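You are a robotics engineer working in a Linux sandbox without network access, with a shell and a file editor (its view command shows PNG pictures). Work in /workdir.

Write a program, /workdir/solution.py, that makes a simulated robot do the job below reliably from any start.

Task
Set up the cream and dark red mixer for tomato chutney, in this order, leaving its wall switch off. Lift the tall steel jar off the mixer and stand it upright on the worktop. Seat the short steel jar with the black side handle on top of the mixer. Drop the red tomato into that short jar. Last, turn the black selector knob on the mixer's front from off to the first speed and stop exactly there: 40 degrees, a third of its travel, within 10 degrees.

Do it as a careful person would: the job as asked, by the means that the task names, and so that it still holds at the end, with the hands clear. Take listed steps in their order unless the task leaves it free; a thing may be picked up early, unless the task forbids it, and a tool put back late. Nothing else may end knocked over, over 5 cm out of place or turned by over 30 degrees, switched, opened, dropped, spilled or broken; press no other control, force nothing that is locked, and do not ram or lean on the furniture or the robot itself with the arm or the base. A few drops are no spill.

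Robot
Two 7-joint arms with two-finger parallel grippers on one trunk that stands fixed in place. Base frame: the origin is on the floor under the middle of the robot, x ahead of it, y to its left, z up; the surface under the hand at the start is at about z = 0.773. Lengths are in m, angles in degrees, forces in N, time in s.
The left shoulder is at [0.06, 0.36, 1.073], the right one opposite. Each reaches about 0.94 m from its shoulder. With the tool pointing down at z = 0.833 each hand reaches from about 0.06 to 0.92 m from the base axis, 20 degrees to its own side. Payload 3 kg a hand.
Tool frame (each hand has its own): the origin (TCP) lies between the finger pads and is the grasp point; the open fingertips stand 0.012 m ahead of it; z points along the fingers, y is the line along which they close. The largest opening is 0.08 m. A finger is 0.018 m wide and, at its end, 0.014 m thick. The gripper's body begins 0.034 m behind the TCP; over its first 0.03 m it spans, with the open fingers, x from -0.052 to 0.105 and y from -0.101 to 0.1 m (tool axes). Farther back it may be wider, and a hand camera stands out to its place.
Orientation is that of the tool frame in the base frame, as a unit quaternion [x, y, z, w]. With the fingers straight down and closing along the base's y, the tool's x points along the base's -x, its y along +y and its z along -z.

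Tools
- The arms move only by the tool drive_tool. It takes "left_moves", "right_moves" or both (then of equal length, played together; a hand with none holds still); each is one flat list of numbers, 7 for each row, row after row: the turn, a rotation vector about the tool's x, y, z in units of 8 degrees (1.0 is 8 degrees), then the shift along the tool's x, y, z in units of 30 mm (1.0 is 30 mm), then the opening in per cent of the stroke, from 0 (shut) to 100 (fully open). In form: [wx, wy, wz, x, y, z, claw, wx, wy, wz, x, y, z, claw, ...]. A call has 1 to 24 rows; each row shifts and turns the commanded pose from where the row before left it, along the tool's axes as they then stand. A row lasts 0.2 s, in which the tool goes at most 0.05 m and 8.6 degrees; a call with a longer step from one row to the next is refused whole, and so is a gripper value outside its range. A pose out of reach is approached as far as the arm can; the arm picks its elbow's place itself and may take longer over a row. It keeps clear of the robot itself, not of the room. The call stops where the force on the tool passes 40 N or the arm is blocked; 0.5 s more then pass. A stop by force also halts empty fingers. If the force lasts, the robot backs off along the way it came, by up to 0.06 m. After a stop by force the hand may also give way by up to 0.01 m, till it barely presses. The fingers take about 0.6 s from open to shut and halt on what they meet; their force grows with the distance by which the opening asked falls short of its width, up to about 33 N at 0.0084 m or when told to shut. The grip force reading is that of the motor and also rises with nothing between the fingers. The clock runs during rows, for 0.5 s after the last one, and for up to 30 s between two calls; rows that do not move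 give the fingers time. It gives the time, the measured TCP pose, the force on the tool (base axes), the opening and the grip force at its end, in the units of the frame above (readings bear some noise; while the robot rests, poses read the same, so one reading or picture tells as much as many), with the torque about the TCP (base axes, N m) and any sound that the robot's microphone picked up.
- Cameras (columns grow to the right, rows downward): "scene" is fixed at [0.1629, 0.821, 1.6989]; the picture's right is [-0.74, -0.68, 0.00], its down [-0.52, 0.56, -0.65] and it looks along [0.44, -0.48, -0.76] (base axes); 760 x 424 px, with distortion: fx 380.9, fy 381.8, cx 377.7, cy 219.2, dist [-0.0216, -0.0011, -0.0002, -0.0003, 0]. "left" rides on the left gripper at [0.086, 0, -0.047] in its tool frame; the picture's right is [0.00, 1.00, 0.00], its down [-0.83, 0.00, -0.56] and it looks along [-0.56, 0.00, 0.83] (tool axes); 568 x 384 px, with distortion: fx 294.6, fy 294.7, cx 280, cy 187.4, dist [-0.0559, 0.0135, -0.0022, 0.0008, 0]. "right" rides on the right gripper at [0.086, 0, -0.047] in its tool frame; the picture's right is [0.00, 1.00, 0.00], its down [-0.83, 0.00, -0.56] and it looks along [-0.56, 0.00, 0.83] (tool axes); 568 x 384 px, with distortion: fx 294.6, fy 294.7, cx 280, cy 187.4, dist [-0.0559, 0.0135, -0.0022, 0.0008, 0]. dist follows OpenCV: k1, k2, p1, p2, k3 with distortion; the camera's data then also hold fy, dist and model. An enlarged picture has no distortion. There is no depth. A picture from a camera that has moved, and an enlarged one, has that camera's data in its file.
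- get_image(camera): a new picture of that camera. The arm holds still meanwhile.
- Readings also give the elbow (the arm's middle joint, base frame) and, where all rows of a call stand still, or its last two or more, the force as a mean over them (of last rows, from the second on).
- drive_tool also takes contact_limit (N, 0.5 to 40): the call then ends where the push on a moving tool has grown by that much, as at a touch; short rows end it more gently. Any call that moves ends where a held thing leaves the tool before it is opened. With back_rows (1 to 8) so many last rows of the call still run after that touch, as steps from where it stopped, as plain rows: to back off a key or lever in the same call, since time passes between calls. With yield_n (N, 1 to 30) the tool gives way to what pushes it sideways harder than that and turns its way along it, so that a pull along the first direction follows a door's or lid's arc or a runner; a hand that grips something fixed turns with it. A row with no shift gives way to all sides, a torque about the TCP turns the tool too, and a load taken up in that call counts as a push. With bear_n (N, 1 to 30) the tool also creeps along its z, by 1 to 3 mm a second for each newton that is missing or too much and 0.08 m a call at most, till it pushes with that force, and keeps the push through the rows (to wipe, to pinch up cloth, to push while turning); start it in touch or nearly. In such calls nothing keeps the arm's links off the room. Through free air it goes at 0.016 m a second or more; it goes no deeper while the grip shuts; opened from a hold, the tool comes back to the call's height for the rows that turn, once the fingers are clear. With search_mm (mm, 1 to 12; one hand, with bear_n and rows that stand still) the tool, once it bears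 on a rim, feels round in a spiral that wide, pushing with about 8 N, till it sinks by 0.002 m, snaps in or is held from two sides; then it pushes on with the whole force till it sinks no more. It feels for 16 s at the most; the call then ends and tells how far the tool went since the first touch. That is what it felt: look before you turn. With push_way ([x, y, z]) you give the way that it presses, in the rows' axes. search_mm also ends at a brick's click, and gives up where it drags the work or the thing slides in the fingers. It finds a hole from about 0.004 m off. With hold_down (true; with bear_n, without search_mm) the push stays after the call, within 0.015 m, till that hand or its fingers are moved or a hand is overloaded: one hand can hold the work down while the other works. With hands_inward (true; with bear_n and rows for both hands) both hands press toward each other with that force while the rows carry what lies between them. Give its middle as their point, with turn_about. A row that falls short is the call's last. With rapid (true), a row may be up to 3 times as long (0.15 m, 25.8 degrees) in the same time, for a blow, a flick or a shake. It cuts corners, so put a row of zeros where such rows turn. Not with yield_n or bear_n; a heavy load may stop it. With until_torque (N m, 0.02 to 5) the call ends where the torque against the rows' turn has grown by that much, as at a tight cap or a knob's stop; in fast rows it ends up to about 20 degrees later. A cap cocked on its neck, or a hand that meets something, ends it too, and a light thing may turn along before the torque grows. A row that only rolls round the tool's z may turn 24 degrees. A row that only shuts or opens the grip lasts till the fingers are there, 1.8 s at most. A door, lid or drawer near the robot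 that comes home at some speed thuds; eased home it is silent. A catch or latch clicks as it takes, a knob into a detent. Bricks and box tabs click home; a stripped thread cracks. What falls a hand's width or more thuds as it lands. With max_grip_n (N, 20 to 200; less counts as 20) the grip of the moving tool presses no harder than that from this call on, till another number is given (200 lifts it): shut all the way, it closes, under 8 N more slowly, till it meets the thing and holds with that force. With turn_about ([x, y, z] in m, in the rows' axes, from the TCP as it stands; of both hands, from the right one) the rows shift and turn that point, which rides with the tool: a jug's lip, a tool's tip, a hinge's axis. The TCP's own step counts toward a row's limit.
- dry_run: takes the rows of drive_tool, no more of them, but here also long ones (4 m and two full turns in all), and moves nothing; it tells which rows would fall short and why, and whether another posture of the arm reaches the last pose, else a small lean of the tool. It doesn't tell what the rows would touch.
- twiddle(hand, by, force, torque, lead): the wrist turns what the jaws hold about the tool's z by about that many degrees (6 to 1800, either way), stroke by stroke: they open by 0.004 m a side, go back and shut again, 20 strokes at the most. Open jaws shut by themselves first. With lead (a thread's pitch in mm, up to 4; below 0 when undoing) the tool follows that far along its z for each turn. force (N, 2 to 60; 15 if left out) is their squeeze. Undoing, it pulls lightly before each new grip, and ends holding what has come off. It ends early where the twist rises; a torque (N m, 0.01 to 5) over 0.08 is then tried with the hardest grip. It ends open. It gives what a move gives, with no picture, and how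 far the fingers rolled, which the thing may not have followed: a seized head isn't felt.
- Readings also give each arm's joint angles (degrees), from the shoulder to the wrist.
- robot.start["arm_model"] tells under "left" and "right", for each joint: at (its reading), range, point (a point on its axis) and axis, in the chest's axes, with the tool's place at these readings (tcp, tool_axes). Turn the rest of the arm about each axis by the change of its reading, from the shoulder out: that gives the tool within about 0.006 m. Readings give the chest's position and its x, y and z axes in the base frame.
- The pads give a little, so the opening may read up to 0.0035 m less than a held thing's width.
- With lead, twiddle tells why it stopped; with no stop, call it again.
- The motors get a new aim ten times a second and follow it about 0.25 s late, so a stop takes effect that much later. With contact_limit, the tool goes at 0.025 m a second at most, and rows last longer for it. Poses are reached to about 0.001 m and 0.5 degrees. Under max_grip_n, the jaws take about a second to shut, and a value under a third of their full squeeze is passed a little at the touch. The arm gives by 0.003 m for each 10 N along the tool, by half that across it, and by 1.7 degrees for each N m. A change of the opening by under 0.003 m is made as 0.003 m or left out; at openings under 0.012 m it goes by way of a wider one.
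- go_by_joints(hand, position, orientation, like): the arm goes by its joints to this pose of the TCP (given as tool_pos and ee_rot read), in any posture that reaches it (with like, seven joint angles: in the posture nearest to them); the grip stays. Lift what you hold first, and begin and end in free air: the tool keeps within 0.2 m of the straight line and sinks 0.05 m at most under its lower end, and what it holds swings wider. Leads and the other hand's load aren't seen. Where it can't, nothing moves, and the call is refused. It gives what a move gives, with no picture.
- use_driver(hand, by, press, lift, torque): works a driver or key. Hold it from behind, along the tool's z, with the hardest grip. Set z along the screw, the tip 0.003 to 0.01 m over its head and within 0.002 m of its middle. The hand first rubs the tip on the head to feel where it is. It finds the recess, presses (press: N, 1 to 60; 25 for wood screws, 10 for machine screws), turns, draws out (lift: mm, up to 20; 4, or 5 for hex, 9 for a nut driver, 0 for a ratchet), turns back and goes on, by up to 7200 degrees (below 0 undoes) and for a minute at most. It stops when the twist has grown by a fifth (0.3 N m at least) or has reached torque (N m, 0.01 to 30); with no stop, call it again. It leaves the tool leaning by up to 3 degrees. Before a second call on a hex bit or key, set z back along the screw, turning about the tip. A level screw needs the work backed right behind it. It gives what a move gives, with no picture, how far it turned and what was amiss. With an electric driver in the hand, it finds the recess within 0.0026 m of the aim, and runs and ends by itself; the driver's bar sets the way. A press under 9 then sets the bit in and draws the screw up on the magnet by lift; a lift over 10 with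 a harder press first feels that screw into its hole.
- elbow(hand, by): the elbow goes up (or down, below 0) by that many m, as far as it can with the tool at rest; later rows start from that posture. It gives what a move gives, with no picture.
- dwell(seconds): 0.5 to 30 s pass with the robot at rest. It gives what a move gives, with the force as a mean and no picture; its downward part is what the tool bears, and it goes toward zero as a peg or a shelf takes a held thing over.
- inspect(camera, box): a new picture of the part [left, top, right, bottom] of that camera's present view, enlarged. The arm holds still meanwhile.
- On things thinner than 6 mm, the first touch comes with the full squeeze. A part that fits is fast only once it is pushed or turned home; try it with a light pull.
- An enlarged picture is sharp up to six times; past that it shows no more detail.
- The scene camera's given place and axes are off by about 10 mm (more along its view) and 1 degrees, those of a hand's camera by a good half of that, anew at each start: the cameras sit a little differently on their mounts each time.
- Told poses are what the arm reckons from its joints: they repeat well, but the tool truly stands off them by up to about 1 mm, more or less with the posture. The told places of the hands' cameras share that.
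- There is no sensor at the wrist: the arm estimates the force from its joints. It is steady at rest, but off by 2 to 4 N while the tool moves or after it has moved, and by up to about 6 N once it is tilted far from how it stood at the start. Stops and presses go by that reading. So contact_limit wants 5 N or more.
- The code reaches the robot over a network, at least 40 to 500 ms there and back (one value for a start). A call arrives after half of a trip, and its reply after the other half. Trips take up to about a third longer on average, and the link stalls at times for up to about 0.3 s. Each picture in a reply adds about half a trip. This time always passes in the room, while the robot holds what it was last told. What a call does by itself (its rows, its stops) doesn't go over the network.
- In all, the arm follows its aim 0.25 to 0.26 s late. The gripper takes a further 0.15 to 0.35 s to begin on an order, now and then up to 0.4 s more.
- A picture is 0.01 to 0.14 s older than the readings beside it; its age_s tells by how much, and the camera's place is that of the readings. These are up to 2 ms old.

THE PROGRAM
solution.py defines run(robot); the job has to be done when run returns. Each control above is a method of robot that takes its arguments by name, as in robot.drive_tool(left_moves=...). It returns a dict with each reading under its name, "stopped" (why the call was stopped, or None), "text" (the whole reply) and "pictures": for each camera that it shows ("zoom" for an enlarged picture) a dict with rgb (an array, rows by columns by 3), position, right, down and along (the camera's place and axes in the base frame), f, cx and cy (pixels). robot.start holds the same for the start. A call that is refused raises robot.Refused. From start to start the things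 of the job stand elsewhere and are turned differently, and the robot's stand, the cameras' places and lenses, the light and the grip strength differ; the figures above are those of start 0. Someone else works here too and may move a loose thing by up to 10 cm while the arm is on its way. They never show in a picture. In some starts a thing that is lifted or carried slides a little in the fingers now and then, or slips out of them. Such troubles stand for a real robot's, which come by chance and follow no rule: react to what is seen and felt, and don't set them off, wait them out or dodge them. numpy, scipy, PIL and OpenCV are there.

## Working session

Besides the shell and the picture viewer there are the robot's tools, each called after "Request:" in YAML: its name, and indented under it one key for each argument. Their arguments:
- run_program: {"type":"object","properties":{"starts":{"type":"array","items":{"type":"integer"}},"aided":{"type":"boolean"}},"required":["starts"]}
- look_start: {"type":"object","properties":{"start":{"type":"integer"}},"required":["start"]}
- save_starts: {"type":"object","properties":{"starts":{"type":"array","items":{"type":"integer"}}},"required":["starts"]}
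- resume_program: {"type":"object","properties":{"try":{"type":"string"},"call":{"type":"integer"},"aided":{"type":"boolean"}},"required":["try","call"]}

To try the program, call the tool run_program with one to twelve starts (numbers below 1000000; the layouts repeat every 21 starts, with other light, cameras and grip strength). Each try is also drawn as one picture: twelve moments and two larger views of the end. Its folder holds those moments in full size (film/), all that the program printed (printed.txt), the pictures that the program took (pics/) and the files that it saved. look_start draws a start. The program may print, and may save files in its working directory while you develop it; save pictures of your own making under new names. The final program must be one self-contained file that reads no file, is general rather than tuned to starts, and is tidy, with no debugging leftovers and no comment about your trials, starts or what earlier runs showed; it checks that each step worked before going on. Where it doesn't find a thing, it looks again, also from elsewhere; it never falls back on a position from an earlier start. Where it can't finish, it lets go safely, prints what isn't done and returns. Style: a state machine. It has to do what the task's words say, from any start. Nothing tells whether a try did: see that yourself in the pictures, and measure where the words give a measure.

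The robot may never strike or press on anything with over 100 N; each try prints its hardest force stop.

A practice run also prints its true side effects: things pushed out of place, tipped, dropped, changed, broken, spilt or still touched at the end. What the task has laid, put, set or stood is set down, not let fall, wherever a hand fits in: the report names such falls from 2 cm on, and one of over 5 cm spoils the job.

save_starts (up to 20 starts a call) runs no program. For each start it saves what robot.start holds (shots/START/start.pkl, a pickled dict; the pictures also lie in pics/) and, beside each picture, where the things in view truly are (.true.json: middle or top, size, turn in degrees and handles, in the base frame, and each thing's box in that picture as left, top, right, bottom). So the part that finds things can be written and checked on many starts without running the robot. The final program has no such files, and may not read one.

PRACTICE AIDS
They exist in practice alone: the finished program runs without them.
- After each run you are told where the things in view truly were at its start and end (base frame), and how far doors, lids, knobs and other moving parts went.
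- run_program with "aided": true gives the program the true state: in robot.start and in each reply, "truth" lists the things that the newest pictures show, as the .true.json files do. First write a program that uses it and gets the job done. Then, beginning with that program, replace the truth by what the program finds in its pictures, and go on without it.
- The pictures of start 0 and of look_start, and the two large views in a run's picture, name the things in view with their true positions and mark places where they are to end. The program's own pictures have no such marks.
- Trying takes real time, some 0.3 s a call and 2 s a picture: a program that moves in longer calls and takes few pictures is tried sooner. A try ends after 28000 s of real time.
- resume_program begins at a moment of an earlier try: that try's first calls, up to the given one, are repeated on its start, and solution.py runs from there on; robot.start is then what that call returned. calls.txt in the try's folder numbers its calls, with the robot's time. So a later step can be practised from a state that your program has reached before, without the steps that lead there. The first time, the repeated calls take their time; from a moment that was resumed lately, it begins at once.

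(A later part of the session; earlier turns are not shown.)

Request:
run_program:
  starts: [431,432,433,434,435,436,437,438,439,440]

```text
start 431: the program ran to its end; ended at 333 s after 155 calls; force stops 0; side effects: none; picture: runs/066_start431/film.png
truly, at the start (base frame, m): tall mixer jar middle [0.908, -0.376, 1.012], turned 2.0 degrees; main worktop top [0.653, 0.414, 0.767], turned 2.0 degrees; small mixer jar middle [0.539, -0.416, 0.82], turned 129.0 degrees; mixer jar seat top [0.884, -0.377, 0.927], turned 2.0 degrees; ripe tomato middle [0.386, -0.273, 0.785], turned 144.0 degrees; mixer speed knob middle [0.772, -0.382, 0.835], turned to 0.0 degrees (shut 0.0, open 120.0); puri press lid middle [0.683, 0.088, 0.891], turned to 110.0 degrees (shut 0.0, open 110.0); kadhi ladle middle [0.99, 0.067, 1.242], turned -88.0 degrees
truly, at the end (base frame, m): tall mixer jar middle [0.535, -0.158, 0.852], turned -17.0 degrees; main worktop top [0.653, 0.414, 0.767], turned 2.0 degrees; small mixer jar middle [0.865, -0.391, 0.98], turned -145.0 degrees; mixer jar seat top [0.884, -0.377, 0.927], turned 2.0 degrees; mixer speed knob middle [0.772, -0.382, 0.835], turned to 39.9 degrees (shut 0.0, open 120.0); mixer grinder middle [0.884, -0.377, 0.858], turned -88.0 degrees; mixer grinder plug middle [1.047, -0.511, 0.942], turned -88.0 degrees; peppercorn cup middle [0.828, -0.199, 0.805], turned 8.0 degrees; pressure cooker lid middle [0.641, -0.733, 1.062], turned 152.0 degrees; tall mixer jar lid middle [0.511, -0.151, 0.958], turned -17.0 degrees; mixer wall switch middle [1.044, -0.591, 0.946], turned to -11.0 degrees (shut -11.0, open 11.0); pressure cooker middle [0.652, -0.739, 0.964], turned 152.0 degrees;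 mixer grinder cord middle [1.027, -0.468, 0.803]; brass pestle middle [0.762, -0.082, 0.854], turned 2.0 degrees
truly, parts that move: mixer speed knob turns from 0 (shut) to 120 (open) degrees: 0 at the start, 0 to 39.9 on the way, 39.9 at the end; puri press lid turns from 0 (shut) to 110 (open) degrees: 110 at the start, 110 to 110 on the way, 110 at the end; mixer wall switch turns from -11 (shut) to 11 (open) degrees: -11 at the start, -11 to -11 on the way, -11 at the end; coconut scraper crank turns from 0 (shut) to 360 (open) degrees: -0.4 at the start, -0.4 to -0.4 on the way, -0.4 at the end; mixer coupler turns from 0 (shut) to 360 (open) degrees: -0 at the start, -0 to -0 on the way, -0 at the end; top ladle drawer slides from 0 (shut) to 430 (open) mm: 76 at the start, 76 to 76 on the way, 76 at the end

start 432: the program ran to its end; ended at 368 s after 181 calls; force stops 0; side effects: none; picture: runs/066_start432/film.png
truly, at the start (base frame, m): tall mixer jar middle [0.919, -0.123, 1.022], turned 4.0 degrees; main worktop top [0.644, 0.661, 0.777], turned 4.0 degrees; small mixer jar middle [0.517, 0.0, 0.829], turned -146.0 degrees; mixer jar seat top [0.894, -0.125, 0.937], turned 4.0 degrees; ripe tomato middle [0.472, -0.138, 0.795], turned 94.0 degrees; mixer speed knob middle [0.783, -0.132, 0.845], turned to 0.0 degrees (shut 0.0, open 120.0); puri press lid middle [0.682, 0.335, 0.901], turned to 110.0 degrees (shut 0.0, open 110.0); brass mortar middle [0.654, 0.191, 0.82], turned 4.0 degrees; pressure cooker lid middle [0.66, -0.487, 1.072], turned 154.0 degrees; brass pestle middle [0.766, 0.168, 0.864], turned 4.0 degrees; small mixer jar lid middle [0.464, 0.349, 0.798], turned 4.0 degrees; tall mixer jar lid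 middle [0.894, -0.125, 1.128], turned 4.0 degrees; kadhi ladle middle [0.99, 0.322, 1.251], turned -86.0 degrees; peeled chikoo middle [0.768, 0.304, 0.8], turned 1.0 degrees; pressure cooker middle [0.671, -0.492, 0.974], turned 154.0 degrees; puri press lever middle [0.666, 0.637, 0.953], turned to 120.0 degrees (shut 0.0, open 120.0)
truly, at the end (base frame, m): tall mixer jar middle [0.431, 0.182, 0.862], turned 44.0 degrees; main worktop top [0.644, 0.661, 0.777], turned 4.0 degrees; small mixer jar middle [0.87, -0.133, 0.989], turned -169.0 degrees; mixer jar seat top [0.894, -0.125, 0.937], turned 4.0 degrees; ripe tomato middle [0.897, -0.109, 0.988], turned 60.0 degrees; mixer speed knob middle [0.783, -0.132, 0.845], turned to 40.3 degrees (shut 0.0, open 120.0); mixer grinder middle [0.894, -0.125, 0.868], turned -86.0 degrees; peppercorn cup middle [0.834, 0.052, 0.815], turned 9.0 degrees; mixer grinder plug middle [1.061, -0.255, 0.952], turned -86.0 degrees; brass pestle middle [0.766, 0.168, 0.864], turned 4.0 degrees; mixer wall switch middle [1.06, -0.335, 0.956], turned to -11.0 degrees (shut -11.0, open 11.0); mixer grinder cord middle [1.04, -0.212, 0.813]; brass mortar middle [0.654, 0.191, 0.82], turned 4.0 degrees
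truly, parts that move: mixer speed knob turns from 0 (shut) to 120 (open) degrees: 0 at the start, 0 to 40.3 on the way, 40.3 at the end; puri press lid turns from 0 (shut) to 110 (open) degrees: 110 at the start, 110 to 110 on the way, 110 at the end; puri press lever turns from 0 (shut) to 120 (open) degrees: 120 at the start, 120 to 120 on the way, 120 at the end; mixer wall switch turns from -11 (shut) to 11 (open) degrees: -11 at the start, -11 to -11 on the way, -11 at the end; coconut scraper crank turns from 0 (shut) to 360 (open) degrees: -0.4 at the start, -0.4 to -0.4 on the way, -0.4 at the end; mixer coupler turns from 0 (shut) to 360 (open) degrees: -0 at the start, -0 to -0 on the way, -0 at the end
Setback in take_short_jar: the short jar is no longer where it was

start 433: the program ran to its end; ended at 362 s after 154 calls; force stops 0; side effects: none; picture: runs/066_start433/film.png
truly, at the start (base frame, m): tall mixer jar middle [0.833, -0.376, 1.029], turned -1.0 degrees; main worktop top [0.628, 0.429, 0.783], turned -1.0 degrees; small mixer jar middle [0.512, -0.166, 0.836], turned 175.0 degrees; mixer jar seat top [0.808, -0.375, 0.943], turned -1.0 degrees; ripe tomato middle [0.439, -0.302, 0.801], turned 110.0 degrees; mixer speed knob middle [0.697, -0.373, 0.851], turned to 0.0 degrees (shut 0.0, open 120.0); pressure cooker lid middle [0.543, -0.715, 1.079], turned 149.0 degrees; tall mixer jar lid middle [0.808, -0.375, 1.135], turned -1.0 degrees; pressure cooker middle [0.553, -0.722, 0.981], turned 149.0 degrees; puri press lid middle [0.637, 0.102, 0.907], turned to 110.0 degrees (shut 0.0, open 110.0)
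truly, at the end (base frame, m): tall mixer jar middle [0.427, -0.493, 0.869], turned -20.0 degrees; main worktop top [0.628, 0.429, 0.783], turned -1.0 degrees; small mixer jar middle [0.786, -0.38, 0.996], turned -168.0 degrees; mixer jar seat top [0.808, -0.376, 0.943], turned -1.0 degrees; ripe tomato middle [0.816, -0.353, 0.996], turned 128.0 degrees; mixer speed knob middle [0.697, -0.374, 0.851], turned to 40.3 degrees (shut 0.0, open 120.0); mixer grinder middle [0.808, -0.376, 0.874], turned -91.0 degrees; tall mixer jar lid middle [0.404, -0.485, 0.975], turned -20.0 degrees; peppercorn cup middle [0.764, -0.194, 0.821], turned 4.0 degrees; mixer grinder plug middle [0.963, -0.519, 0.958], turned -91.0 degrees; pressure cooker lid middle [0.543, -0.715, 1.079], turned 149.0 degrees; brass pestle middle [0.706, -0.073, 0.871], turned -1.0 degrees; mixer wall switch middle [0.955, -0.599, 0.963], turned to -11.0 degrees (shut -11.0, open 11.0); pressure cooker middle [0.553, -0.722, 0.981], turned 149.0 degrees; mixer grinder cord middle [0.945, -0.475, 0.819]; brass mortar middle [0.597, -0.04, 0.826], turned -1.0 degrees
truly, parts that move: mixer speed knob turns from 0 (shut) to 120 (open) degrees: 0 at the start, 0 to 40.3 on the way, 40.3 at the end; puri press lid turns from 0 (shut) to 110 (open) degrees: 110 at the start, 110 to 110 on the way, 110 at the end; mixer wall switch turns from -11 (shut) to 11 (open) degrees: -11 at the start, -11 to -11 on the way, -11 at the end; coconut scraper crank turns from 0 (shut) to 360 (open) degrees: -0.4 at the start, -0.4 to -0.4 on the way, -0.4 at the end; mixer coupler turns from 0 (shut) to 360 (open) degrees: -0 at the start, -0 to -0 on the way, -0 at the end

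start 434: the program ran to its end; ended at 321 s after 156 calls; force stops 0; side effects: none; picture: runs/066_start434/film.png
truly, at the start (base frame, m): tall mixer jar middle [0.831, -0.166, 1.015], turned -4.0 degrees; main worktop top [0.668, 0.649, 0.769], turned -4.0 degrees; small mixer jar middle [0.552, -0.055, 0.822], turned 85.0 degrees; mixer jar seat top [0.806, -0.165, 0.929], turned -4.0 degrees; ripe tomato middle [0.391, 0.169, 0.787], turned 42.0 degrees; mixer speed knob middle [0.695, -0.156, 0.837], turned to 0.0 degrees (shut 0.0, open 120.0); tall mixer jar lid middle [0.806, -0.165, 1.121], turned -4.0 degrees; pressure cooker lid middle [0.524, -0.49, 1.065], turned 146.0 degrees; puri press lid middle [0.661, 0.321, 0.893], turned to 110.0 degrees (shut 0.0, open 110.0); pressure cooker middle [0.534, -0.497, 0.967], turned 146.0 degrees
truly, at the end (base frame, m): tall mixer jar middle [0.395, 0.017, 0.855], turned 30.0 degrees; main worktop top [0.668, 0.649, 0.769], turned -4.0 degrees; small mixer jar middle [0.798, -0.14, 0.982], turned 108.0 degrees; mixer jar seat top [0.806, -0.165, 0.929], turned -4.0 degrees; ripe tomato middle [0.825, -0.164, 0.982], turned -57.0 degrees; mixer speed knob middle [0.695, -0.156, 0.837], turned to 40.7 degrees (shut 0.0, open 120.0); mixer grinder middle [0.806, -0.165, 0.86], turned -94.0 degrees; peppercorn cup middle [0.771, 0.019, 0.807], turned 1.0 degrees; tall mixer jar lid middle [0.373, 0.004, 0.961], turned 30.0 degrees; mixer grinder plug middle [0.953, -0.316, 0.944], turned -94.0 degrees; pressure cooker lid middle [0.524, -0.49, 1.065], turned 146.0 degrees; brass pestle middle [0.72, 0.143, 0.857], turned -4.0 degrees; mixer wall switch middle [0.941, -0.396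, 0.949], turned to -11.0 degrees (shut -11.0, open 11.0); pressure cooker middle [0.534, -0.497, 0.967], turned 146.0 degrees; mixer grinder cord middle [0.938, -0.271, 0.805]; brass mortar middle [0.612, 0.181, 0.812], turned -4.0 degrees
truly, parts that move: mixer speed knob turns from 0 (shut) to 120 (open) degrees: 0 at the start, 0 to 40.8 on the way, 40.7 at the end; puri press lid turns from 0 (shut) to 110 (open) degrees: 110 at the start, 110 to 110 on the way, 110 at the end; mixer wall switch turns from -11 (shut) to 11 (open) degrees: -11 at the start, -11 to -11 on the way, -11 at the end; coconut scraper crank turns from 0 (shut) to 360 (open) degrees: -0.4 at the start, -0.4 to -0.4 on the way, -0.4 at the end; mixer coupler turns from 0 (shut) to 360 (open) degrees: -0 at the start, -0 to -0 on the way, -0 at the end

start 435: the program ran to its end; ended at 36 s after 30 calls; force stops 0; side effects: none; picture: runs/066_start435/film.png
truly, at the start (base frame, m): tall mixer jar middle [0.898, 0.043, 1.029], turned 2.0 degrees; main worktop top [0.648, 0.835, 0.784], turned 2.0 degrees; small mixer jar middle [0.608, 0.147, 0.837], turned 96.0 degrees; mixer jar seat top [0.874, 0.042, 0.944], turned 2.0 degrees; ripe tomato middle [0.507, 0.367, 0.802], turned -99.0 degrees; mixer speed knob middle [0.762, 0.038, 0.852], turned to 0.0 degrees (shut 0.0, open 120.0); pressure cooker lid middle [0.628, -0.313, 1.08], turned 152.0 degrees; tea pan middle [0.668, -0.585, 0.966], turned -178.0 degrees; small burner knob middle [0.502, -0.591, 0.842], turned to 0.0 degrees (shut 0.0, open 160.0); pressure cooker middle [0.639, -0.318, 0.981], turned 152.0 degrees; large burner knob middle [0.497, -0.414, 0.842], turned to 0.0 degrees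 (shut 0.0, open 160.0); puri press lid middle [0.676, 0.508, 0.908], turned to 110.0 degrees (shut 0.0, open 110.0); brass mortar middle [0.643, 0.365, 0.827], turned 2.0 degrees; small mixer jar lid middle [0.458, 0.529, 0.805], turned 2.0 degrees; hood fan knob middle [0.575, -0.488, 1.639], turned to 0.0 degrees (shut 0.0, open 120.0); medium burner knob middle [0.508, -0.767, 0.842], turned to 0.0 degrees (shut 0.0, open 160.0)
truly, at the end (base frame, m): tall mixer jar middle [0.898, 0.043, 1.029], turned 2.0 degrees; main worktop top [0.648, 0.835, 0.784], turned 2.0 degrees; small mixer jar middle [0.608, 0.147, 0.837], turned 96.0 degrees; ripe tomato middle [0.507, 0.367, 0.802], turned -99.0 degrees; mixer speed knob middle [0.762, 0.038, 0.852], turned to 0.0 degrees (shut 0.0, open 120.0); tall mixer jar lid middle [0.874, 0.042, 1.136], turned 2.0 degrees; pressure cooker lid middle [0.628, -0.313, 1.08], turned 152.0 degrees; pressure cooker middle [0.639, -0.318, 0.981], turned 152.0 degrees
truly, parts that move: mixer speed knob turns from 0 (shut) to 120 (open) degrees: 0 at the start, 0 to 0 on the way, 0 at the end; small burner knob turns from 0 (shut) to 160 (open) degrees: 0 at the start, 0 to 0 on the way, 0 at the end; large burner knob turns from 0 (shut) to 160 (open) degrees: 0 at the start, 0 to 0 on the way, 0 at the end; puri press lid turns from 0 (shut) to 110 (open) degrees: 110 at the start, 110 to 110 on the way, 110 at the end; hood fan knob turns from 0 (shut) to 120 (open) degrees: 0 at the start, 0 to 0 on the way, 0 at the end; medium burner knob turns from 0 (shut) to 160 (open) degrees: 0 at the start, 0 to 0 on the way, 0 at the end
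Setback in inspect_mixer: a pose was out of reach
Setback in inspect_mixer: a pose was out of reach
Setback in inspect_mixer: a pose was out of reach
Setback in inspect_mixer: a pose was out of reach
Setback in inspect_mixer: a pose was out of reach
Setback in inspect_mixer: a pose was out of reach
Setback in inspect_mixer: a pose was out of reach
Setback in inspect_mixer: a pose was out of reach
Setback in inspect_mixer: a pose was out of reach
Setback in inspect_mixer: a pose was out of reach
Setback in inspect_mixer: a pose was out of reach
Setback in inspect_mixer: a pose was out of reach
Setback in inspect_mixer: a pose was out of reach
Setback in inspect_mixer: a pose was out of reach
Not done: stand the tall jar on the worktop
Not done: seat the short jar on the mixer
Not done: drop the tomato into the short jar
Not done: turn the knob to the first speed

start 436: the program ran to its end; ended at 319 s after 154 calls; force stops 0; side effects: none; picture: runs/066_start436/film.png
truly, at the start (base frame, m): tall mixer jar middle [0.894, -0.362, 1.013], turned -1.0 degrees; main worktop top [0.685, 0.442, 0.767], turned -1.0 degrees; small mixer jar middle [0.639, -0.24, 0.82], turned -2.0 degrees; mixer jar seat top [0.87, -0.362, 0.927], turned -1.0 degrees; ripe tomato middle [0.425, -0.309, 0.785], turned 117.0 degrees; mixer speed knob middle [0.758, -0.36, 0.835], turned to 0.0 degrees (shut 0.0, open 120.0); puri press lid middle [0.696, 0.114, 0.891], turned to 110.0 degrees (shut 0.0, open 110.0); pressure cooker lid middle [0.607, -0.703, 1.063], turned 149.0 degrees; tall mixer jar lid middle [0.87, -0.362, 1.119], turned -1.0 degrees
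truly, at the end (base frame, m): tall mixer jar middle [0.488, -0.479, 0.853], turned -16.0 degrees; main worktop top [0.685, 0.442, 0.767], turned -1.0 degrees; small mixer jar middle [0.89, -0.349, 0.98], turned 32.0 degrees; mixer jar seat top [0.87, -0.362, 0.927], turned -1.0 degrees; ripe tomato middle [0.852, -0.348, 0.984], turned 107.0 degrees; mixer speed knob middle [0.758, -0.36, 0.835], turned to 40.0 degrees (shut 0.0, open 120.0); mixer grinder middle [0.87, -0.362, 0.858], turned -91.0 degrees; tall mixer jar lid middle [0.464, -0.472, 0.959], turned -16.0 degrees; peppercorn cup middle [0.824, -0.181, 0.805], turned 4.0 degrees; mixer grinder plug middle [1.025, -0.505, 0.942], turned -91.0 degrees; pressure cooker lid middle [0.607, -0.703, 1.063], turned 149.0 degrees; brass pestle middle [0.766, -0.06, 0.855], turned -1.0 degrees; mixer wall switch middle [1.018, -0.585, 0.947], turned to -11.0 degrees (shut -11.0, open 11.0); pressure cooker middle [0.617, -0.71, 0.965], turned 149.0 degrees; mixer grinder cord middle [1.008, -0.461, 0.803]; brass mortar middle [0.656, -0.028, 0.81], turned -1.0 degrees
truly, parts that move: mixer speed knob turns from 0 (shut) to 120 (open) degrees: 0 at the start, 0 to 40 on the way, 40 at the end; puri press lid turns from 0 (shut) to 110 (open) degrees: 110 at the start, 110 to 110 on the way, 110 at the end; mixer wall switch turns from -11 (shut) to 11 (open) degrees: -11 at the start, -11 to -11 on the way, -11 at the end; coconut scraper crank turns from 0 (shut) to 360 (open) degrees: -0.4 at the start, -0.4 to -0.4 on the way, -0.4 at the end; mixer coupler turns from 0 (shut) to 360 (open) degrees: 0 at the start, 0 to 0 on the way, 0 at the end

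start 437: the program ran to its end; ended at 344 s after 155 calls; force stops 0; side effects: none; picture: runs/066_start437/film.png
truly, at the start (base frame, m): tall mixer jar middle [0.873, -0.059, 1.029], turned 7.0 degrees; main worktop top [0.559, 0.711, 0.784], turned 7.0 degrees; small mixer jar middle [0.439, 0.075, 0.837], turned -15.0 degrees; mixer jar seat top [0.849, -0.062, 0.944], turned 7.0 degrees; ripe tomato middle [0.496, -0.208, 0.802], turned 49.0 degrees; mixer speed knob middle [0.738, -0.074, 0.852], turned to 0.0 degrees (shut 0.0, open 120.0); tall mixer jar lid middle [0.849, -0.062, 1.136], turned 7.0 degrees; kadhi ladle middle [0.921, 0.39, 1.259], turned -83.0 degrees; flour sieve middle [0.907, 0.506, 1.314], turned -83.0 degrees; pressure cooker lid middle [0.633, -0.435, 1.08], turned 157.0 degrees; puri press lid middle [0.614, 0.387, 0.908], turned to 110.0 degrees (shut 0.0, open 110.0); bhaji masher middle [0.892, 0.622, 1.267], turned -83.0 degrees; pressure cooker middle [0.644, -0.44, 0.981], turned 157.0 degrees
truly, at the end (base frame, m): tall mixer jar middle [0.351, 0.218, 0.869], turned 49.0 degrees; main worktop top [0.559, 0.711, 0.784], turned 7.0 degrees; small mixer jar middle [0.852, -0.085, 0.997], turned -84.0 degrees; mixer jar seat top [0.849, -0.062, 0.944], turned 7.0 degrees; ripe tomato middle [0.867, -0.055, 1.003], turned -16.0 degrees; mixer speed knob middle [0.738, -0.074, 0.852], turned to 39.8 degrees (shut 0.0, open 120.0); mixer grinder middle [0.849, -0.062, 0.875], turned -83.0 degrees; peppercorn cup middle [0.78, 0.112, 0.822], turned 12.0 degrees; mixer grinder plug middle [1.022, -0.183, 0.959], turned -83.0 degrees; pressure cooker lid middle [0.633, -0.435, 1.08], turned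 157.0 degrees; brass pestle middle [0.706, 0.224, 0.872], turned 7.0 degrees; mixer wall switch middle [1.025, -0.263, 0.963], turned to -11.0 degrees (shut -11.0, open 11.0); pressure cooker middle [0.644, -0.44, 0.981], turned 157.0 degrees; mixer grinder cord middle [0.999, -0.141, 0.82]; brass mortar middle [0.593, 0.241, 0.827], turned 7.0 degrees
truly, parts that move: mixer speed knob turns from 0 (shut) to 120 (open) degrees: 0 at the start, 0 to 39.8 on the way, 39.8 at the end; puri press lid turns from 0 (shut) to 110 (open) degrees: 110 at the start, 110 to 110 on the way, 110 at the end; mixer wall switch turns from -11 (shut) to 11 (open) degrees: -11 at the start, -11 to -11 on the way, -11 at the end; coconut scraper crank turns from 0 (shut) to 360 (open) degrees: -0.4 at the start, -0.4 to -0.4 on the way, -0.4 at the end; mixer coupler turns from 0 (shut) to 360 (open) degrees: 0 at the start, 0 to 0 on the way, 0 at the end; top ladle drawer slides from 0 (shut) to 430 (open) mm: 0 at the start, 0 to 0 on the way, 0 at the end; large burner knob turns from 0 (shut) to 160 (open) degrees: 0 at the start, 0 to 0 on the way, 0 at the end; middle ladle drawer slides from 0 (shut) to 430 (open) mm: 82.3 at the start, 82.3 to 82.3 on the way, 82.3 at the end

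start 438: the program ran to its end; ended at 341 s after 155 calls; force stops 0; side effects: none; picture: runs/066_start438/film.png
truly, at the start (base frame, m): tall mixer jar middle [0.873, -0.141, 1.028], turned -1.0 degrees; main worktop top [0.666, 0.663, 0.783], turned -1.0 degrees; small mixer jar middle [0.634, -0.101, 0.835], turned 63.0 degrees; ripe tomato middle [0.432, 0.193, 0.801], turned -68.0 degrees; mixer speed knob middle [0.737, -0.138, 0.851], turned to 0.0 degrees (shut 0.0, open 120.0); tall mixer jar lid middle [0.849, -0.141, 1.134], turned -1.0 degrees; pressure cooker lid middle [0.584, -0.482, 1.078], turned 149.0 degrees; puri press lid middle [0.676, 0.336, 0.907], turned to 110.0 degrees (shut 0.0, open 110.0); pressure cooker middle [0.595, -0.488, 0.98], turned 149.0 degrees; brass mortar middle [0.636, 0.194, 0.826], turned -1.0 degrees; small mixer jar lid middle [0.46, 0.368, 0.804], turned -1.0 degrees; brass pestle middle [0.745, 0.161, 0.87], turned -1.0 degrees
truly, at the end (base frame, m): tall mixer jar middle [0.533, 0.05, 0.868], turned 10.0 degrees; main worktop top [0.666, 0.663, 0.783], turned -1.0 degrees; small mixer jar middle [0.851, -0.117, 0.995], turned 85.0 degrees; ripe tomato middle [0.869, -0.14, 0.996], turned 159.0 degrees; mixer speed knob middle [0.737, -0.139, 0.851], turned to 40.5 degrees (shut 0.0, open 120.0); mixer grinder middle [0.849, -0.141, 0.874], turned -91.0 degrees; tall mixer jar lid middle [0.509, 0.046, 0.974], turned 10.0 degrees; mixer grinder plug middle [1.004, -0.284, 0.958], turned -91.0 degrees; peppercorn cup middle [0.804, 0.04, 0.821], turned 4.0 degrees; pressure cooker lid middle [0.584, -0.482, 1.078], turned 149.0 degrees; mixer wall switch middle [0.996,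 -0.364, 0.962], turned to -11.0 degrees (shut -11.0, open 11.0); pressure cooker middle [0.595, -0.488, 0.98], turned 149.0 degrees; brass pestle middle [0.745, 0.161, 0.87], turned -1.0 degrees; mixer grinder cord middle [0.986, -0.24, 0.819]
truly, parts that move: mixer speed knob turns from 0 (shut) to 120 (open) degrees: 0 at the start, 0 to 40.5 on the way, 40.5 at the end; puri press lid turns from 0 (shut) to 110 (open) degrees: 110 at the start, 110 to 110 on the way, 110 at the end; mixer wall switch turns from -11 (shut) to 11 (open) degrees: -11 at the start, -11 to -11 on the way, -11 at the end; coconut scraper crank turns from 0 (shut) to 360 (open) degrees: -0.4 at the start, -0.4 to -0.4 on the way, -0.4 at the end; top ladle drawer slides from 0 (shut) to 430 (open) mm: 62 at the start, 62 to 62 on the way, 62 at the end; mixer coupler turns from 0 (shut) to 360 (open) degrees: 0 at the start, 0 to 0 on the way, 0 at the end

start 439: the program ran to its end; ended at 320 s after 155 calls; force stops 0; side effects: none; picture: runs/066_start439/film.png
truly, at the start (base frame, m): tall mixer jar middle [0.842, -0.204, 1.023], turned -2.0 degrees; main worktop top [0.651, 0.604, 0.778], turned -2.0 degrees; small mixer jar middle [0.539, -0.037, 0.83], turned -5.0 degrees; mixer jar seat top [0.818, -0.203, 0.937], turned -2.0 degrees; ripe tomato middle [0.319, 0.116, 0.796], turned 108.0 degrees; mixer speed knob middle [0.707, -0.199, 0.845], turned to 0.0 degrees (shut 0.0, open 120.0); tall mixer jar lid middle [0.818, -0.203, 1.129], turned -2.0 degrees; pressure cooker lid middle [0.547, -0.539, 1.073], turned 148.0 degrees; kadhi ladle middle [0.959, 0.231, 1.252], turned -92.0 degrees; pressure cooker middle [0.557, -0.545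, 0.975], turned 148.0 degrees; flour sieve middle [0.963, 0.348, 1.307], turned -92.0 degrees; puri press lid middle [0.655, 0.276, 0.901], turned to 110.0 degrees (shut 0.0, open 110.0); bhaji masher middle [0.966, 0.465, 1.26], turned -92.0 degrees; mixer grinder middle [0.818, -0.203, 0.868], turned -92.0 degrees; brass pestle middle [0.72, 0.101, 0.865], turned -2.0 degrees; coconut scraper crank middle [0.92, 0.172, 0.917], turned to -0.4 degrees (shut 0.0, open 360.0)
truly, at the end (base frame, m): tall mixer jar middle [0.392, -0.258, 0.863], turned -39.0 degrees; main worktop top [0.651, 0.604, 0.778], turned -2.0 degrees; small mixer jar middle [0.84, -0.196, 0.99], turned 20.0 degrees; mixer jar seat top [0.818, -0.204, 0.937], turned -2.0 degrees; mixer speed knob middle [0.706, -0.199, 0.845], turned to 40.9 degrees (shut 0.0, open 120.0); mixer grinder middle [0.818, -0.204, 0.868], turned -92.0 degrees; peppercorn cup middle [0.776, -0.021, 0.815], turned 3.0 degrees; mixer grinder plug middle [0.97, -0.35, 0.952], turned -92.0 degrees; pressure cooker lid middle [0.547, -0.539, 1.073], turned 148.0 degrees; brass pestle middle [0.72, 0.101, 0.865], turned -2.0 degrees; mixer wall switch middle [0.961, -0.429, 0.957], turned to -11.0 degrees (shut -11.0, open 11.0); pressure cooker middle [0.557, -0.545, 0.975], turned 148.0 degrees; mixer grinder cord middle [0.953, -0.305, 0.813]; brass mortar middle [0.612, 0.135, 0.82], turned -2.0 degrees
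truly, parts that move: mixer speed knob turns from 0 (shut) to 120 (open) degrees: 0 at the start, 0 to 41 on the way, 40.9 at the end; puri press lid turns from 0 (shut) to 110 (open) degrees: 110 at the start, 110 to 110 on the way, 110 at the end; coconut scraper crank turns from 0 (shut) to 360 (open) degrees: -0.4 at the start, -0.4 to -0.4 on the way, -0.4 at the end; mixer wall switch turns from -11 (shut) to 11 (open) degrees: -11 at the start, -11 to -11 on the way, -11 at the end; top ladle drawer slides from 0 (shut) to 430 (open) mm: 0 at the start, 0 to 0 on the way, 0 at the end; large burner knob turns from 0 (shut) to 160 (open) degrees: 0 at the start, 0 to 0 on the way, 0 at the end; mixer coupler turns from 0 (shut) to 360 (open) degrees: 0 at the start, 0 to 0 on the way, 0 at the end; right pot cupboard door turns from 0 (shut) to 105 (open) degrees: 0 at the start, 0 to 0 on the way, 0 at the end

start 440: the program ran to its end; ended at 314 s after 155 calls; force stops 0; side effects: none; picture: runs/066_start440/film.png
truly, at the start (base frame, m): tall mixer jar middle [0.86, -0.006, 1.028], turned 5.0 degrees; main worktop top [0.568, 0.772, 0.783], turned 5.0 degrees; small mixer jar middle [0.506, -0.073, 0.836], turned -150.0 degrees; ripe tomato middle [0.59, 0.174, 0.801], turned -38.0 degrees; mixer speed knob middle [0.725, -0.018, 0.851], turned to 0.0 degrees (shut 0.0, open 120.0); tall mixer jar lid middle [0.836, -0.008, 1.135], turned 5.0 degrees; pressure cooker lid middle [0.61, -0.376, 1.079], turned 155.0 degrees; pressure cooker middle [0.621, -0.381, 0.98], turned 155.0 degrees; kadhi ladle middle [0.921, 0.44, 1.258], turned -85.0 degrees; puri press lid middle [0.613, 0.447, 0.907], turned to 110.0 degrees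 (shut 0.0, open 110.0); brass pestle middle [0.701, 0.281, 0.871], turned 5.0 degrees; brass mortar middle [0.589, 0.302, 0.826], turned 5.0 degrees; mixer grinder middle [0.836, -0.008, 0.874], turned -85.0 degrees; coconut scraper crank middle [0.889, 0.376, 0.923], turned to -0.4 degrees (shut 0.0, open 360.0); mixer grinder plug middle [1.005, -0.134, 0.958], turned -85.0 degrees; mixer wall switch middle [1.006, -0.215, 0.963], turned to -11.0 degrees (shut -11.0, open 11.0)
truly, at the end (base frame, m): tall mixer jar middle [0.366, 0.287, 0.868], turned 46.0 degrees; main worktop top [0.568, 0.772, 0.783], turned 5.0 degrees; small mixer jar middle [0.835, -0.031, 0.996], turned -94.0 degrees; ripe tomato middle [0.858, -0.008, 0.998], turned -66.0 degrees; mixer speed knob middle [0.725, -0.018, 0.851], turned to 40.4 degrees (shut 0.0, open 120.0); mixer grinder middle [0.836, -0.008, 0.874], turned -85.0 degrees; peppercorn cup middle [0.772, 0.167, 0.821], turned 10.0 degrees; mixer grinder plug middle [1.005, -0.134, 0.958], turned -85.0 degrees; pressure cooker lid middle [0.61, -0.376, 1.079], turned 155.0 degrees; brass pestle middle [0.701, 0.281, 0.871], turned 5.0 degrees; mixer wall switch middle [1.006, -0.215, 0.963], turned to -11.0 degrees (shut -11.0, open 11.0); pressure cooker middle [0.621, -0.381, 0.98], turned 155.0 degrees; mixer grinder cord middle [0.983, -0.092, 0.819]; brass mortar middle [0.589, 0.302, 0.826], turned 5.0 degrees
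truly, parts that move: mixer speed knob turns from 0 (shut) to 120 (open) degrees: 0 at the start, 0 to 40.4 on the way, 40.4 at the end; puri press lid turns from 0 (shut) to 110 (open) degrees: 110 at the start, 110 to 110 on the way, 110 at the end; coconut scraper crank turns from 0 (shut) to 360 (open) degrees: -0.4 at the start, -0.4 to -0.4 on the way, -0.4 at the end; mixer wall switch turns from -11 (shut) to 11 (open) degrees: -11 at the start, -11 to -11 on the way, -11 at the end; mixer coupler turns from 0 (shut) to 360 (open) degrees: -0 at the start, -0 to -0 on the way, -0 at the end; top ladle drawer slides from 0 (shut) to 430 (open) mm: 0 at the start, 0 to 0 on the way, 0 at the end
```

```bash
cd /workdir && wc src/*.py && cat src/h_job.py
```

```text
  204   883  7863 src/a_base.py
  139   713  5891 src/b_view.py
  109   638  5451 src/c_mixer.py
  213  1391 11144 src/d_things.py
  118   735  6115 src/e_room.py
  181   984  8653 src/f_arm.py
  134   974  8270 src/g_plan.py
  359  1645 17058 src/h_job.py
 1457  7963 70445 total


# ---------------------------------------------------------------- the job

STEPS = ("stand the tall jar on the worktop", "seat the short jar on the mixer",
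         "drop the tomato into the short jar", "turn the knob to the first speed")
SURVEY_LANE = vectors([-0.39, -0.32, -0.40, -0.32, -0.40, -0.32], [-0.17, -0.12, -0.05, 0.03, 0.11, 0.19], 0.0)
MOST_ATTEMPTS, MOST_DETOURS, ATTEMPTS_PER_CALIBRATION = 14, 5, 5


class Job:
    """The state machine. Each state is a method that returns the next state, or None at the end."""

    def __init__(self, robot):
        self.robot = robot
        self.arm, self.other = Arm(robot, "right"), Arm(robot, "left")
        self.mixer = self.room = self.worktop = None
        self.tall_jar = self.short_jar = self.tomato = None
        self.done = [False] * len(STEPS)
        self.plan, self.loaded, self.knob = None, False, 0.0
        self.attempts, self.detours = 0, 0
        self.last_grip, self.failures = None, []

    def run(self):
        state = self.find_mixer
        while state:
            trace("STATE", state.__name__)
            try:
                state = state()
            except (Setback, self.robot.Refused) as setback:
                print("Setback in %s: %s" % (state.__name__, setback))
                trace("SETBACK", setback)
                self.attempts += 1
                if self.last_grip:
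                    self.failures.append((self.last_grip, 1.5 if isinstance(setback, Crowded) else 0.15))
                state = self.recover if self.attempts < MOST_ATTEMPTS + 3 else None
        for step, done in zip(STEPS, self.done):
            if not done:
                print("Not done: " + step)

    # -- what the states share

    @property
    def seat(self):
        return self.mixer.raised(SEAT_HEIGHT)

    @property
    def subjects(self):
        """What each step handles, as far as it has been found."""
        return self.tall_jar, self.short_jar, self.tomato, self.mixer

    def on_mixer(self, thing):
        return thing is not None and self.mixer.local(thing.origin)[2] > 0.5 * SEAT_HEIGHT

    def things(self):
        return [(MIXER_SHAPE, self.mixer), (KNOB_SHAPE, self.mixer), (TALL_SHAPE, self.tall_jar),
                (SHORT_SHAPE, self.short_jar), (TOMATO_SHAPE, self.tomato)]

    def room_without(self, *shapes):
        other_arm = [(foot + UP, 0.13) for foot in (self.other.chain.shoulder, self.other.parked.origin)]
        return self.room.plus(other_arm, *(posts(shape, pose) for shape, pose in self.things() if shape not in shapes))

    def other_handed(self):
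        """The job as it would be with the other arm at work."""
        job = copy.copy(self)
        job.arm, job.other = self.other, self.arm
        return job

    def go(self, goal):
        arm, aloft = self.arm, self.mixer.place([-0.3, 0.0, 0.46])
        detours = [Pose(aloft, attitude(arm.bearing(aloft), 80.0, arm.side * roll)) for roll in (90.0, 0.0, 170.0)]
        arm.travel(goal, self.room_without(), goal.raised(0.15), *detours)

    def look_from(self, target, distance, dip, roll, skew=0.0):
        self.arm.set_jaws(STROKE)
        self.go(viewing_pose(target, distance, self.arm.bearing(target) + skew, dip, self.arm.side * roll))
        return self.arm.look()

    def plans(self, step, *ignored):
        """The candidate ways for a step, as if the things of the `ignored` shapes were not there."""
        arm = self.arm
        if step == 0:
            later = [self.plans(each, TALL_SHAPE) for each in (1, 2, 3) if self.subjects[each] and not self.done[each]]
            room = self.room_without(TALL_SHAPE)
            return tall_jar_plans(arm, room, self.tall_jar, free_spots(room, self.worktop), later)
        if step == 1:
            return short_jar_plans(arm, self.room_without(SHORT_SHAPE, *ignored), self.short_jar, self.seat.origin)
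        room = self.room_without(SHORT_SHAPE, TOMATO_SHAPE, KNOB_SHAPE, *ignored)
        seated = self.short_jar if self.done[1] else None
        if step == 2:
            room = room.plus(posts(KNOB_SHAPE, self.mixer), posts(HANDLE_SHAPE[1:], seated))
            return tomato_plans(arm, room, self.tomato, (seated or self.seat).place(SHORT_RIM.height * UP))
        return knob_plans(arm, room.plus(posts(SHORT_SHAPE, seated)), self.mixer, FIRST_SPEED - self.knob)

    def begin(self, step):
        """Picks a way for a step and takes the open hand to where it starts."""
        plan = self.plans(step).best(STEPS[step], self.failures)
        self.last_grip = plan.grip
        self.go(plan.entry)
        self.plan = plan
        self.arm.set_jaws(plan.opening)
        return plan

    def take_hold(self, least, most):
        self.arm.set_jaws(0.0)
        if not least <= self.arm.width <= most:
            raise Setback("the grip missed")

    def carry(self, *poses, pace=0.03):
        self.loaded = True
        self.arm.move(*poses, pace=pace)
        if not self.arm.holding:
            raise Setback("the load was lost")

    def set_down(self, pose, slack):
        """Lowers the load onto what bears it, and tells how far over `pose` that was."""
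        if not self.arm.feel(pose.raised(-slack)):
            raise Setback("the load met nothing to stand on")
        self.arm.move(self.arm.aim.raised(0.001))
        return self.arm.pose.origin[2] - pose.origin[2]

    def let_go(self, opening, rise):
        self.arm.set_jaws(opening)
        self.plan, self.loaded = None, False
        self.arm.move(self.arm.aim.raised(0.03), pace=0.008)
        self.arm.rise(rise - 0.03)

    # -- states that look

    def find_mixer(self):
        """Looks for the mixer with both hands' cameras, from elsewhere at each attempt, and picks the nearer arm."""
        arms = self.arm, self.other
        for arm in arms if self.attempts else ():
            lookout = arm.lookout(25.0 * (self.attempts % 3) - 15.0, 0.44)
            arm.swing(lookout, arm.chain.solve(lookout)[0])
        self.mixer = find_mixer([arm.look() for arm in arms])
        if self.mixer is None:
            raise Setback("the mixer was not seen")
        self.room, self.tall_jar = Room(self.mixer, np.full(GRID.shape[:2], 0.33)), self.tall_jar or self.seat
        self.arm, self.other = sorted(arms, key=lambda arm: abs(self.mixer.local(arm.chain.shoulder)[1]))
        return self.park_other_arm

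    def calibrate(self):
        """Measures the mixer's pose and how the working arm's camera sits."""
        views, sightings = [], []
        for distance, dip, roll in ((0.41, 39.0, 0.0), (0.42, 55.0, 80.0), (0.45, 64.0, 160.0)):
            views.append(self.look_from(self.mixer.place([-0.03, 0.0, 0.18]), distance, dip, roll))
            close_up = self.arm.enlarge(views[-1], self.mixer.place([-0.05, 0.0, 0.12]), 0.10)
            sightings.append(sight_mixer(close_up, self.mixer))
        sightings, fingers = [s for s in sightings if s], sight_fingers(views, self.arm.pose)
        if len(sightings) < 2:
            raise Setback("the mixer was not seen clearly")
        for width in (30.0, 5.0, 1.0):
            self.mixer = fit_mixer(sightings, self.mixer, width, self.arm.mount, fingers)
        trace("mixer", self.mixer.origin, self.mixer.heading, len(sightings), len(fingers), self.arm.mount)
        return self.inspect_mixer

    def inspect_mixer(self):
        """Finds out what is on the mixer."""
        views = [self.look_from(self.seat.place([0.0, 0.0, 0.09]), 0.33, dip, 172.0) for dip in (86.0, 71.0)]
        tall, short = find_on_mixer(views, TALL_RIM, self.mixer), None
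        if tall is None:
            foot = find_on_mixer(views, SHORT_RIM, self.mixer)
            guess = self.seat.raised(0.012) if foot is None else upright(foot)
            short = fit_standing_jar(views, guess, 0.02, 0.01, 8.0)
        self.done[1] = short is not None and norm(short.origin - self.seat.origin) < SEAT_PLAY and short.tilt < 5.0
        self.done[2] = self.done[1] and tomato_in_jar(views[0], short.origin)
        trace("on mixer", tall, self.done, short and (self.seat.local(short.origin), short.tilt))
        if tall is not None or self.on_mixer(self.tall_jar):
            self.tall_jar = None if tall is None else upright(tall, self.mixer.heading)
        self.short_jar = short and short @ upright(np.zeros(3), find_handle(views, short.origin))
        return self.survey

    def survey(self):
        """Finds out what stands on the worktop."""
        shift = 0.02 * level(120.0 * self.attempts) * (self.attempts > 0)
        views = [self.look_from(self.mixer.place(station + shift), 0.55, 90.0, 172.0) for station in SURVEY_LANE]
        front, reach = self.mixer @ upright([-0.32, 0.14, 0.0]), (0.24, 0.34)
        if not self.on_mixer(self.tall_jar):
            foot = find_ring(views, TALL_RIM, front, reach)
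            self.tall_jar = None if foot is None else upright(foot, self.tall_jar.heading if self.tall_jar else 0.0)
        self.done[0] = self.tall_jar is not None and not self.on_mixer(self.tall_jar)
        if not self.on_mixer(self.short_jar):
            foot = find_ring(views, SHORT_RIM, front, reach)
            self.short_jar = None if foot is None else upright(foot, find_handle(views, foot))
        middle = None if self.done[2] else find_tomato(views, self.mixer.origin[2])
        self.tomato = None if middle is None else upright(middle - TOMATO_MIDDLE * UP)
        heights, self.worktop = relief(views, self.mixer)
        known = [post for thing in self.things() for post in posts(*thing)]
        self.room = Room(self.mixer, clutter(heights, self.mixer, known))
        trace("survey", self.done, [None if p is None else (self.mixer.local(p.origin), p.heading) for p in (self.tall_jar, self.short_jar, self.tomato)])
        return self.choose_step

    # -- states that decide

    def choose_step(self):
        """Takes the next step, unless the other arm, or the tall jar stood elsewhere, would make it much easier."""
        step = self.done.index(False)
        if self.subjects[step] is None:
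            raise Setback("nothing was found to " + STEPS[step])
        states = self.take_tall_jar, self.take_short_jar, self.take_tomato, self.turn_knob
        merits = {states[step]: self.plans(step).rated(self.failures).max()}
        if merits[states[step]] < -1.0 and self.detours < MOST_DETOURS:
            merits[self.change_arms] = self.other_handed().plans(step).rated(self.failures).max() - 0.6
            if step > 0:
                merits[self.take_tall_jar] = self.plans(step, TALL_SHAPE).rated(self.failures).max() - 0.9
        trace("options", {state.__name__: round(merit, 2) for state, merit in merits.items()})
        state = max(merits, key=merits.get)
        self.detours += state != states[step]
        return state

    def change_arms(self):
        self.arm, self.other = self.other, self.arm
        return self.park_other_arm

    # -- states that act

    def park_other_arm(self):
        self.other_handed().go(self.other.parked)
        return self.inspect_mixer if self.arm.mount.any() else self.calibrate

    def take_tall_jar(self):
        plan = self.begin(0)
        self.arm.creep(plan.grip)
        self.take_hold(0.015, 0.045)
        self.carry(plan.lift, pace=0.012)
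        return self.stand_tall_jar

    def stand_tall_jar(self):
        plan = self.plan
        self.carry(plan.over)
        height = self.set_down(plan.place, 0.012)
        trace("tall jar down", height)
        if height > 0.018:
            raise Setback("something is under the tall jar")
        self.tall_jar = plan.place @ plan.grip.inverse() @ self.tall_jar
        self.let_go(plan.opening, 0.15)
        return self.inspect_mixer

    def take_short_jar(self):
        arm, plan = self.arm, self.begin(1)
        for hover in (0.12, 0.05):
            arm.creep(plan.grip.raised(hover))
            seen = fit_standing_jar([arm.look()], self.short_jar, 0.006)
            if seen is None or norm(seen.origin - self.short_jar.origin) > 0.015:
                raise Setback("the short jar is no longer where it was")
            shift = seen.origin - self.short_jar.origin
            plan.grip, self.short_jar = plan.grip.shifted(shift), self.short_jar.shifted(shift)
        arm.creep(plan.grip)
        self.take_hold(0.001, 0.012)
        self.carry(plan.grip.raised(0.03), pace=0.01)
        self.carry(plan.lift)
        return self.seat_short_jar

    def seat_short_jar(self):
        arm, plan = self.arm, self.plan
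        held = plan.grip.inverse() @ self.short_jar
        waiting = self.seat.raised(0.06).origin
        aside = (plan.over @ held).origin - waiting
        self.carry(plan.over)

        def measure(views):
            jar = fit_held_jar(views, arm.pose, arm.pose @ held)
            if jar is None:
                raise Setback("the short jar is not in the fingers")
            trace("held", self.seat.local(jar.origin), jar.tilt, jar.heading, "moved", held.origin - arm.pose.local(jar.origin))
            return jar

        for nudge in [np.zeros(3)] * 2 + list(0.004 * level(bearing(aside) + np.array([180.0, 0.0, 90.0, 270.0]))):
            views, heading = [], (arm.pose @ held).heading
            for part in (1.4, 1.0):
                self.carry(upright(waiting + part * aside, heading) @ held.inverse(), pace=0.01)
                views.append(arm.look())
                held = arm.pose.inverse() @ measure(views)
            seated = upright(self.seat.origin + nudge, heading)
            self.carry(seated.raised(0.036) @ held.inverse(), pace=0.01)
            height = self.set_down(seated @ held.inverse(), 0.012)
            trace("short jar down", height)
            if height < 0.01 and measure([arm.look()]).tilt < 7.0:
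                self.short_jar = seated
                self.let_go(0.024, 0.09)
                return self.inspect_mixer
            self.carry(arm.aim.raised(0.06 - height), pace=0.01)
        raise Setback("the short jar does not go into its seat")

    def take_tomato(self):
        arm, plan = self.arm, self.begin(2)
        middle, widths = self.tomato.origin + TOMATO_MIDDLE * UP, []
        for hover in (0.10, 0.05):
            arm.creep(plan.grip.raised(hover))
            view = arm.look()
            balls = [ball for ball in red_balls(view, self.mixer.origin[2]) if norm(ball[0] - middle) < 0.015]
            if not balls:
                raise Setback("the tomato is no longer where it was")
            seen, girth = balls[0]
            ray = unit(seen - view.at)
            shift = np.cross(ray, np.cross(seen - middle, ray))
            trace("tomato off by", seen - middle, shift)
            plan.grip, middle = plan.grip.shifted(shift), middle + shift
            widths.append(np.ptp(girth @ plan.grip.axes[:, 1]))
        arm.creep(plan.grip)
        arm.grip_softly(np.mean([np.mean(widths), 2.0 * TOMATO_RADIUS]))
        self.carry(plan.grip.raised(0.03), pace=0.01)
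        self.carry(plan.lift)
        return self.drop_tomato

    def drop_tomato(self):
        arm, plan = self.arm, self.plan
        self.carry(plan.over)
        if arm.feel(plan.place) and norm(arm.pose.origin - plan.place.origin) > 0.012:
            raise Setback("the tomato met the jar's rim")
        self.tomato = None
        self.let_go(arm.opening + 0.0125, 0.08)
        return self.inspect_mixer

    def turn_knob(self):
        arm = self.arm

        def read():
            angle = read_knob(arm.enlarge(arm.look(), self.mixer.place(KNOB_FACE), 0.03), self.mixer)
            trace("knob at", angle)
            if angle is None:
                raise Setback("the knob's mark was not seen")
            return angle

        plan = self.begin(3)
        arm.creep(plan.near)
        expected, self.knob = self.knob, read()
        if abs(self.knob - expected) < 5.0:
            arm.creep(plan.grip)
            self.take_hold(0.025, 0.045)
            arm.move(plan.turned, pace=0.005)
            arm.set_jaws(plan.opening)
            arm.move(plan.clear, pace=0.01)
            self.knob = read()
        if abs(self.knob - FIRST_SPEED) > 6.0:
            raise Setback("the knob stands at %.0f degrees" % self.knob)
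        self.let_go(plan.opening, 0.2)
        self.done[3] = True
        return None

    def recover(self):
        """Puts back what the hand still holds, lets go, draws the hand clear and looks afresh."""
        arm, plan = self.arm, self.plan
        if plan and self.loaded and arm.holding:
            aloft = arm.aim.raised(max(plan.lift.origin[2] - arm.aim.origin[2], 0.0))
            arm.move(aloft, plan.lift, plan.grip.raised(0.04), pace=0.02)
            arm.feel(plan.grip)
        if plan:
            self.let_go(plan.opening, max(plan.entry.origin[2] - arm.aim.origin[2], 0.08))
        if self.attempts >= MOST_ATTEMPTS:
            return None
        if not arm.mount.any():
            return self.find_mixer
        return self.inspect_mixer if self.attempts % ATTEMPTS_PER_CALIBRATION else self.calibrate


def run(robot):
    Job(robot).run()
```

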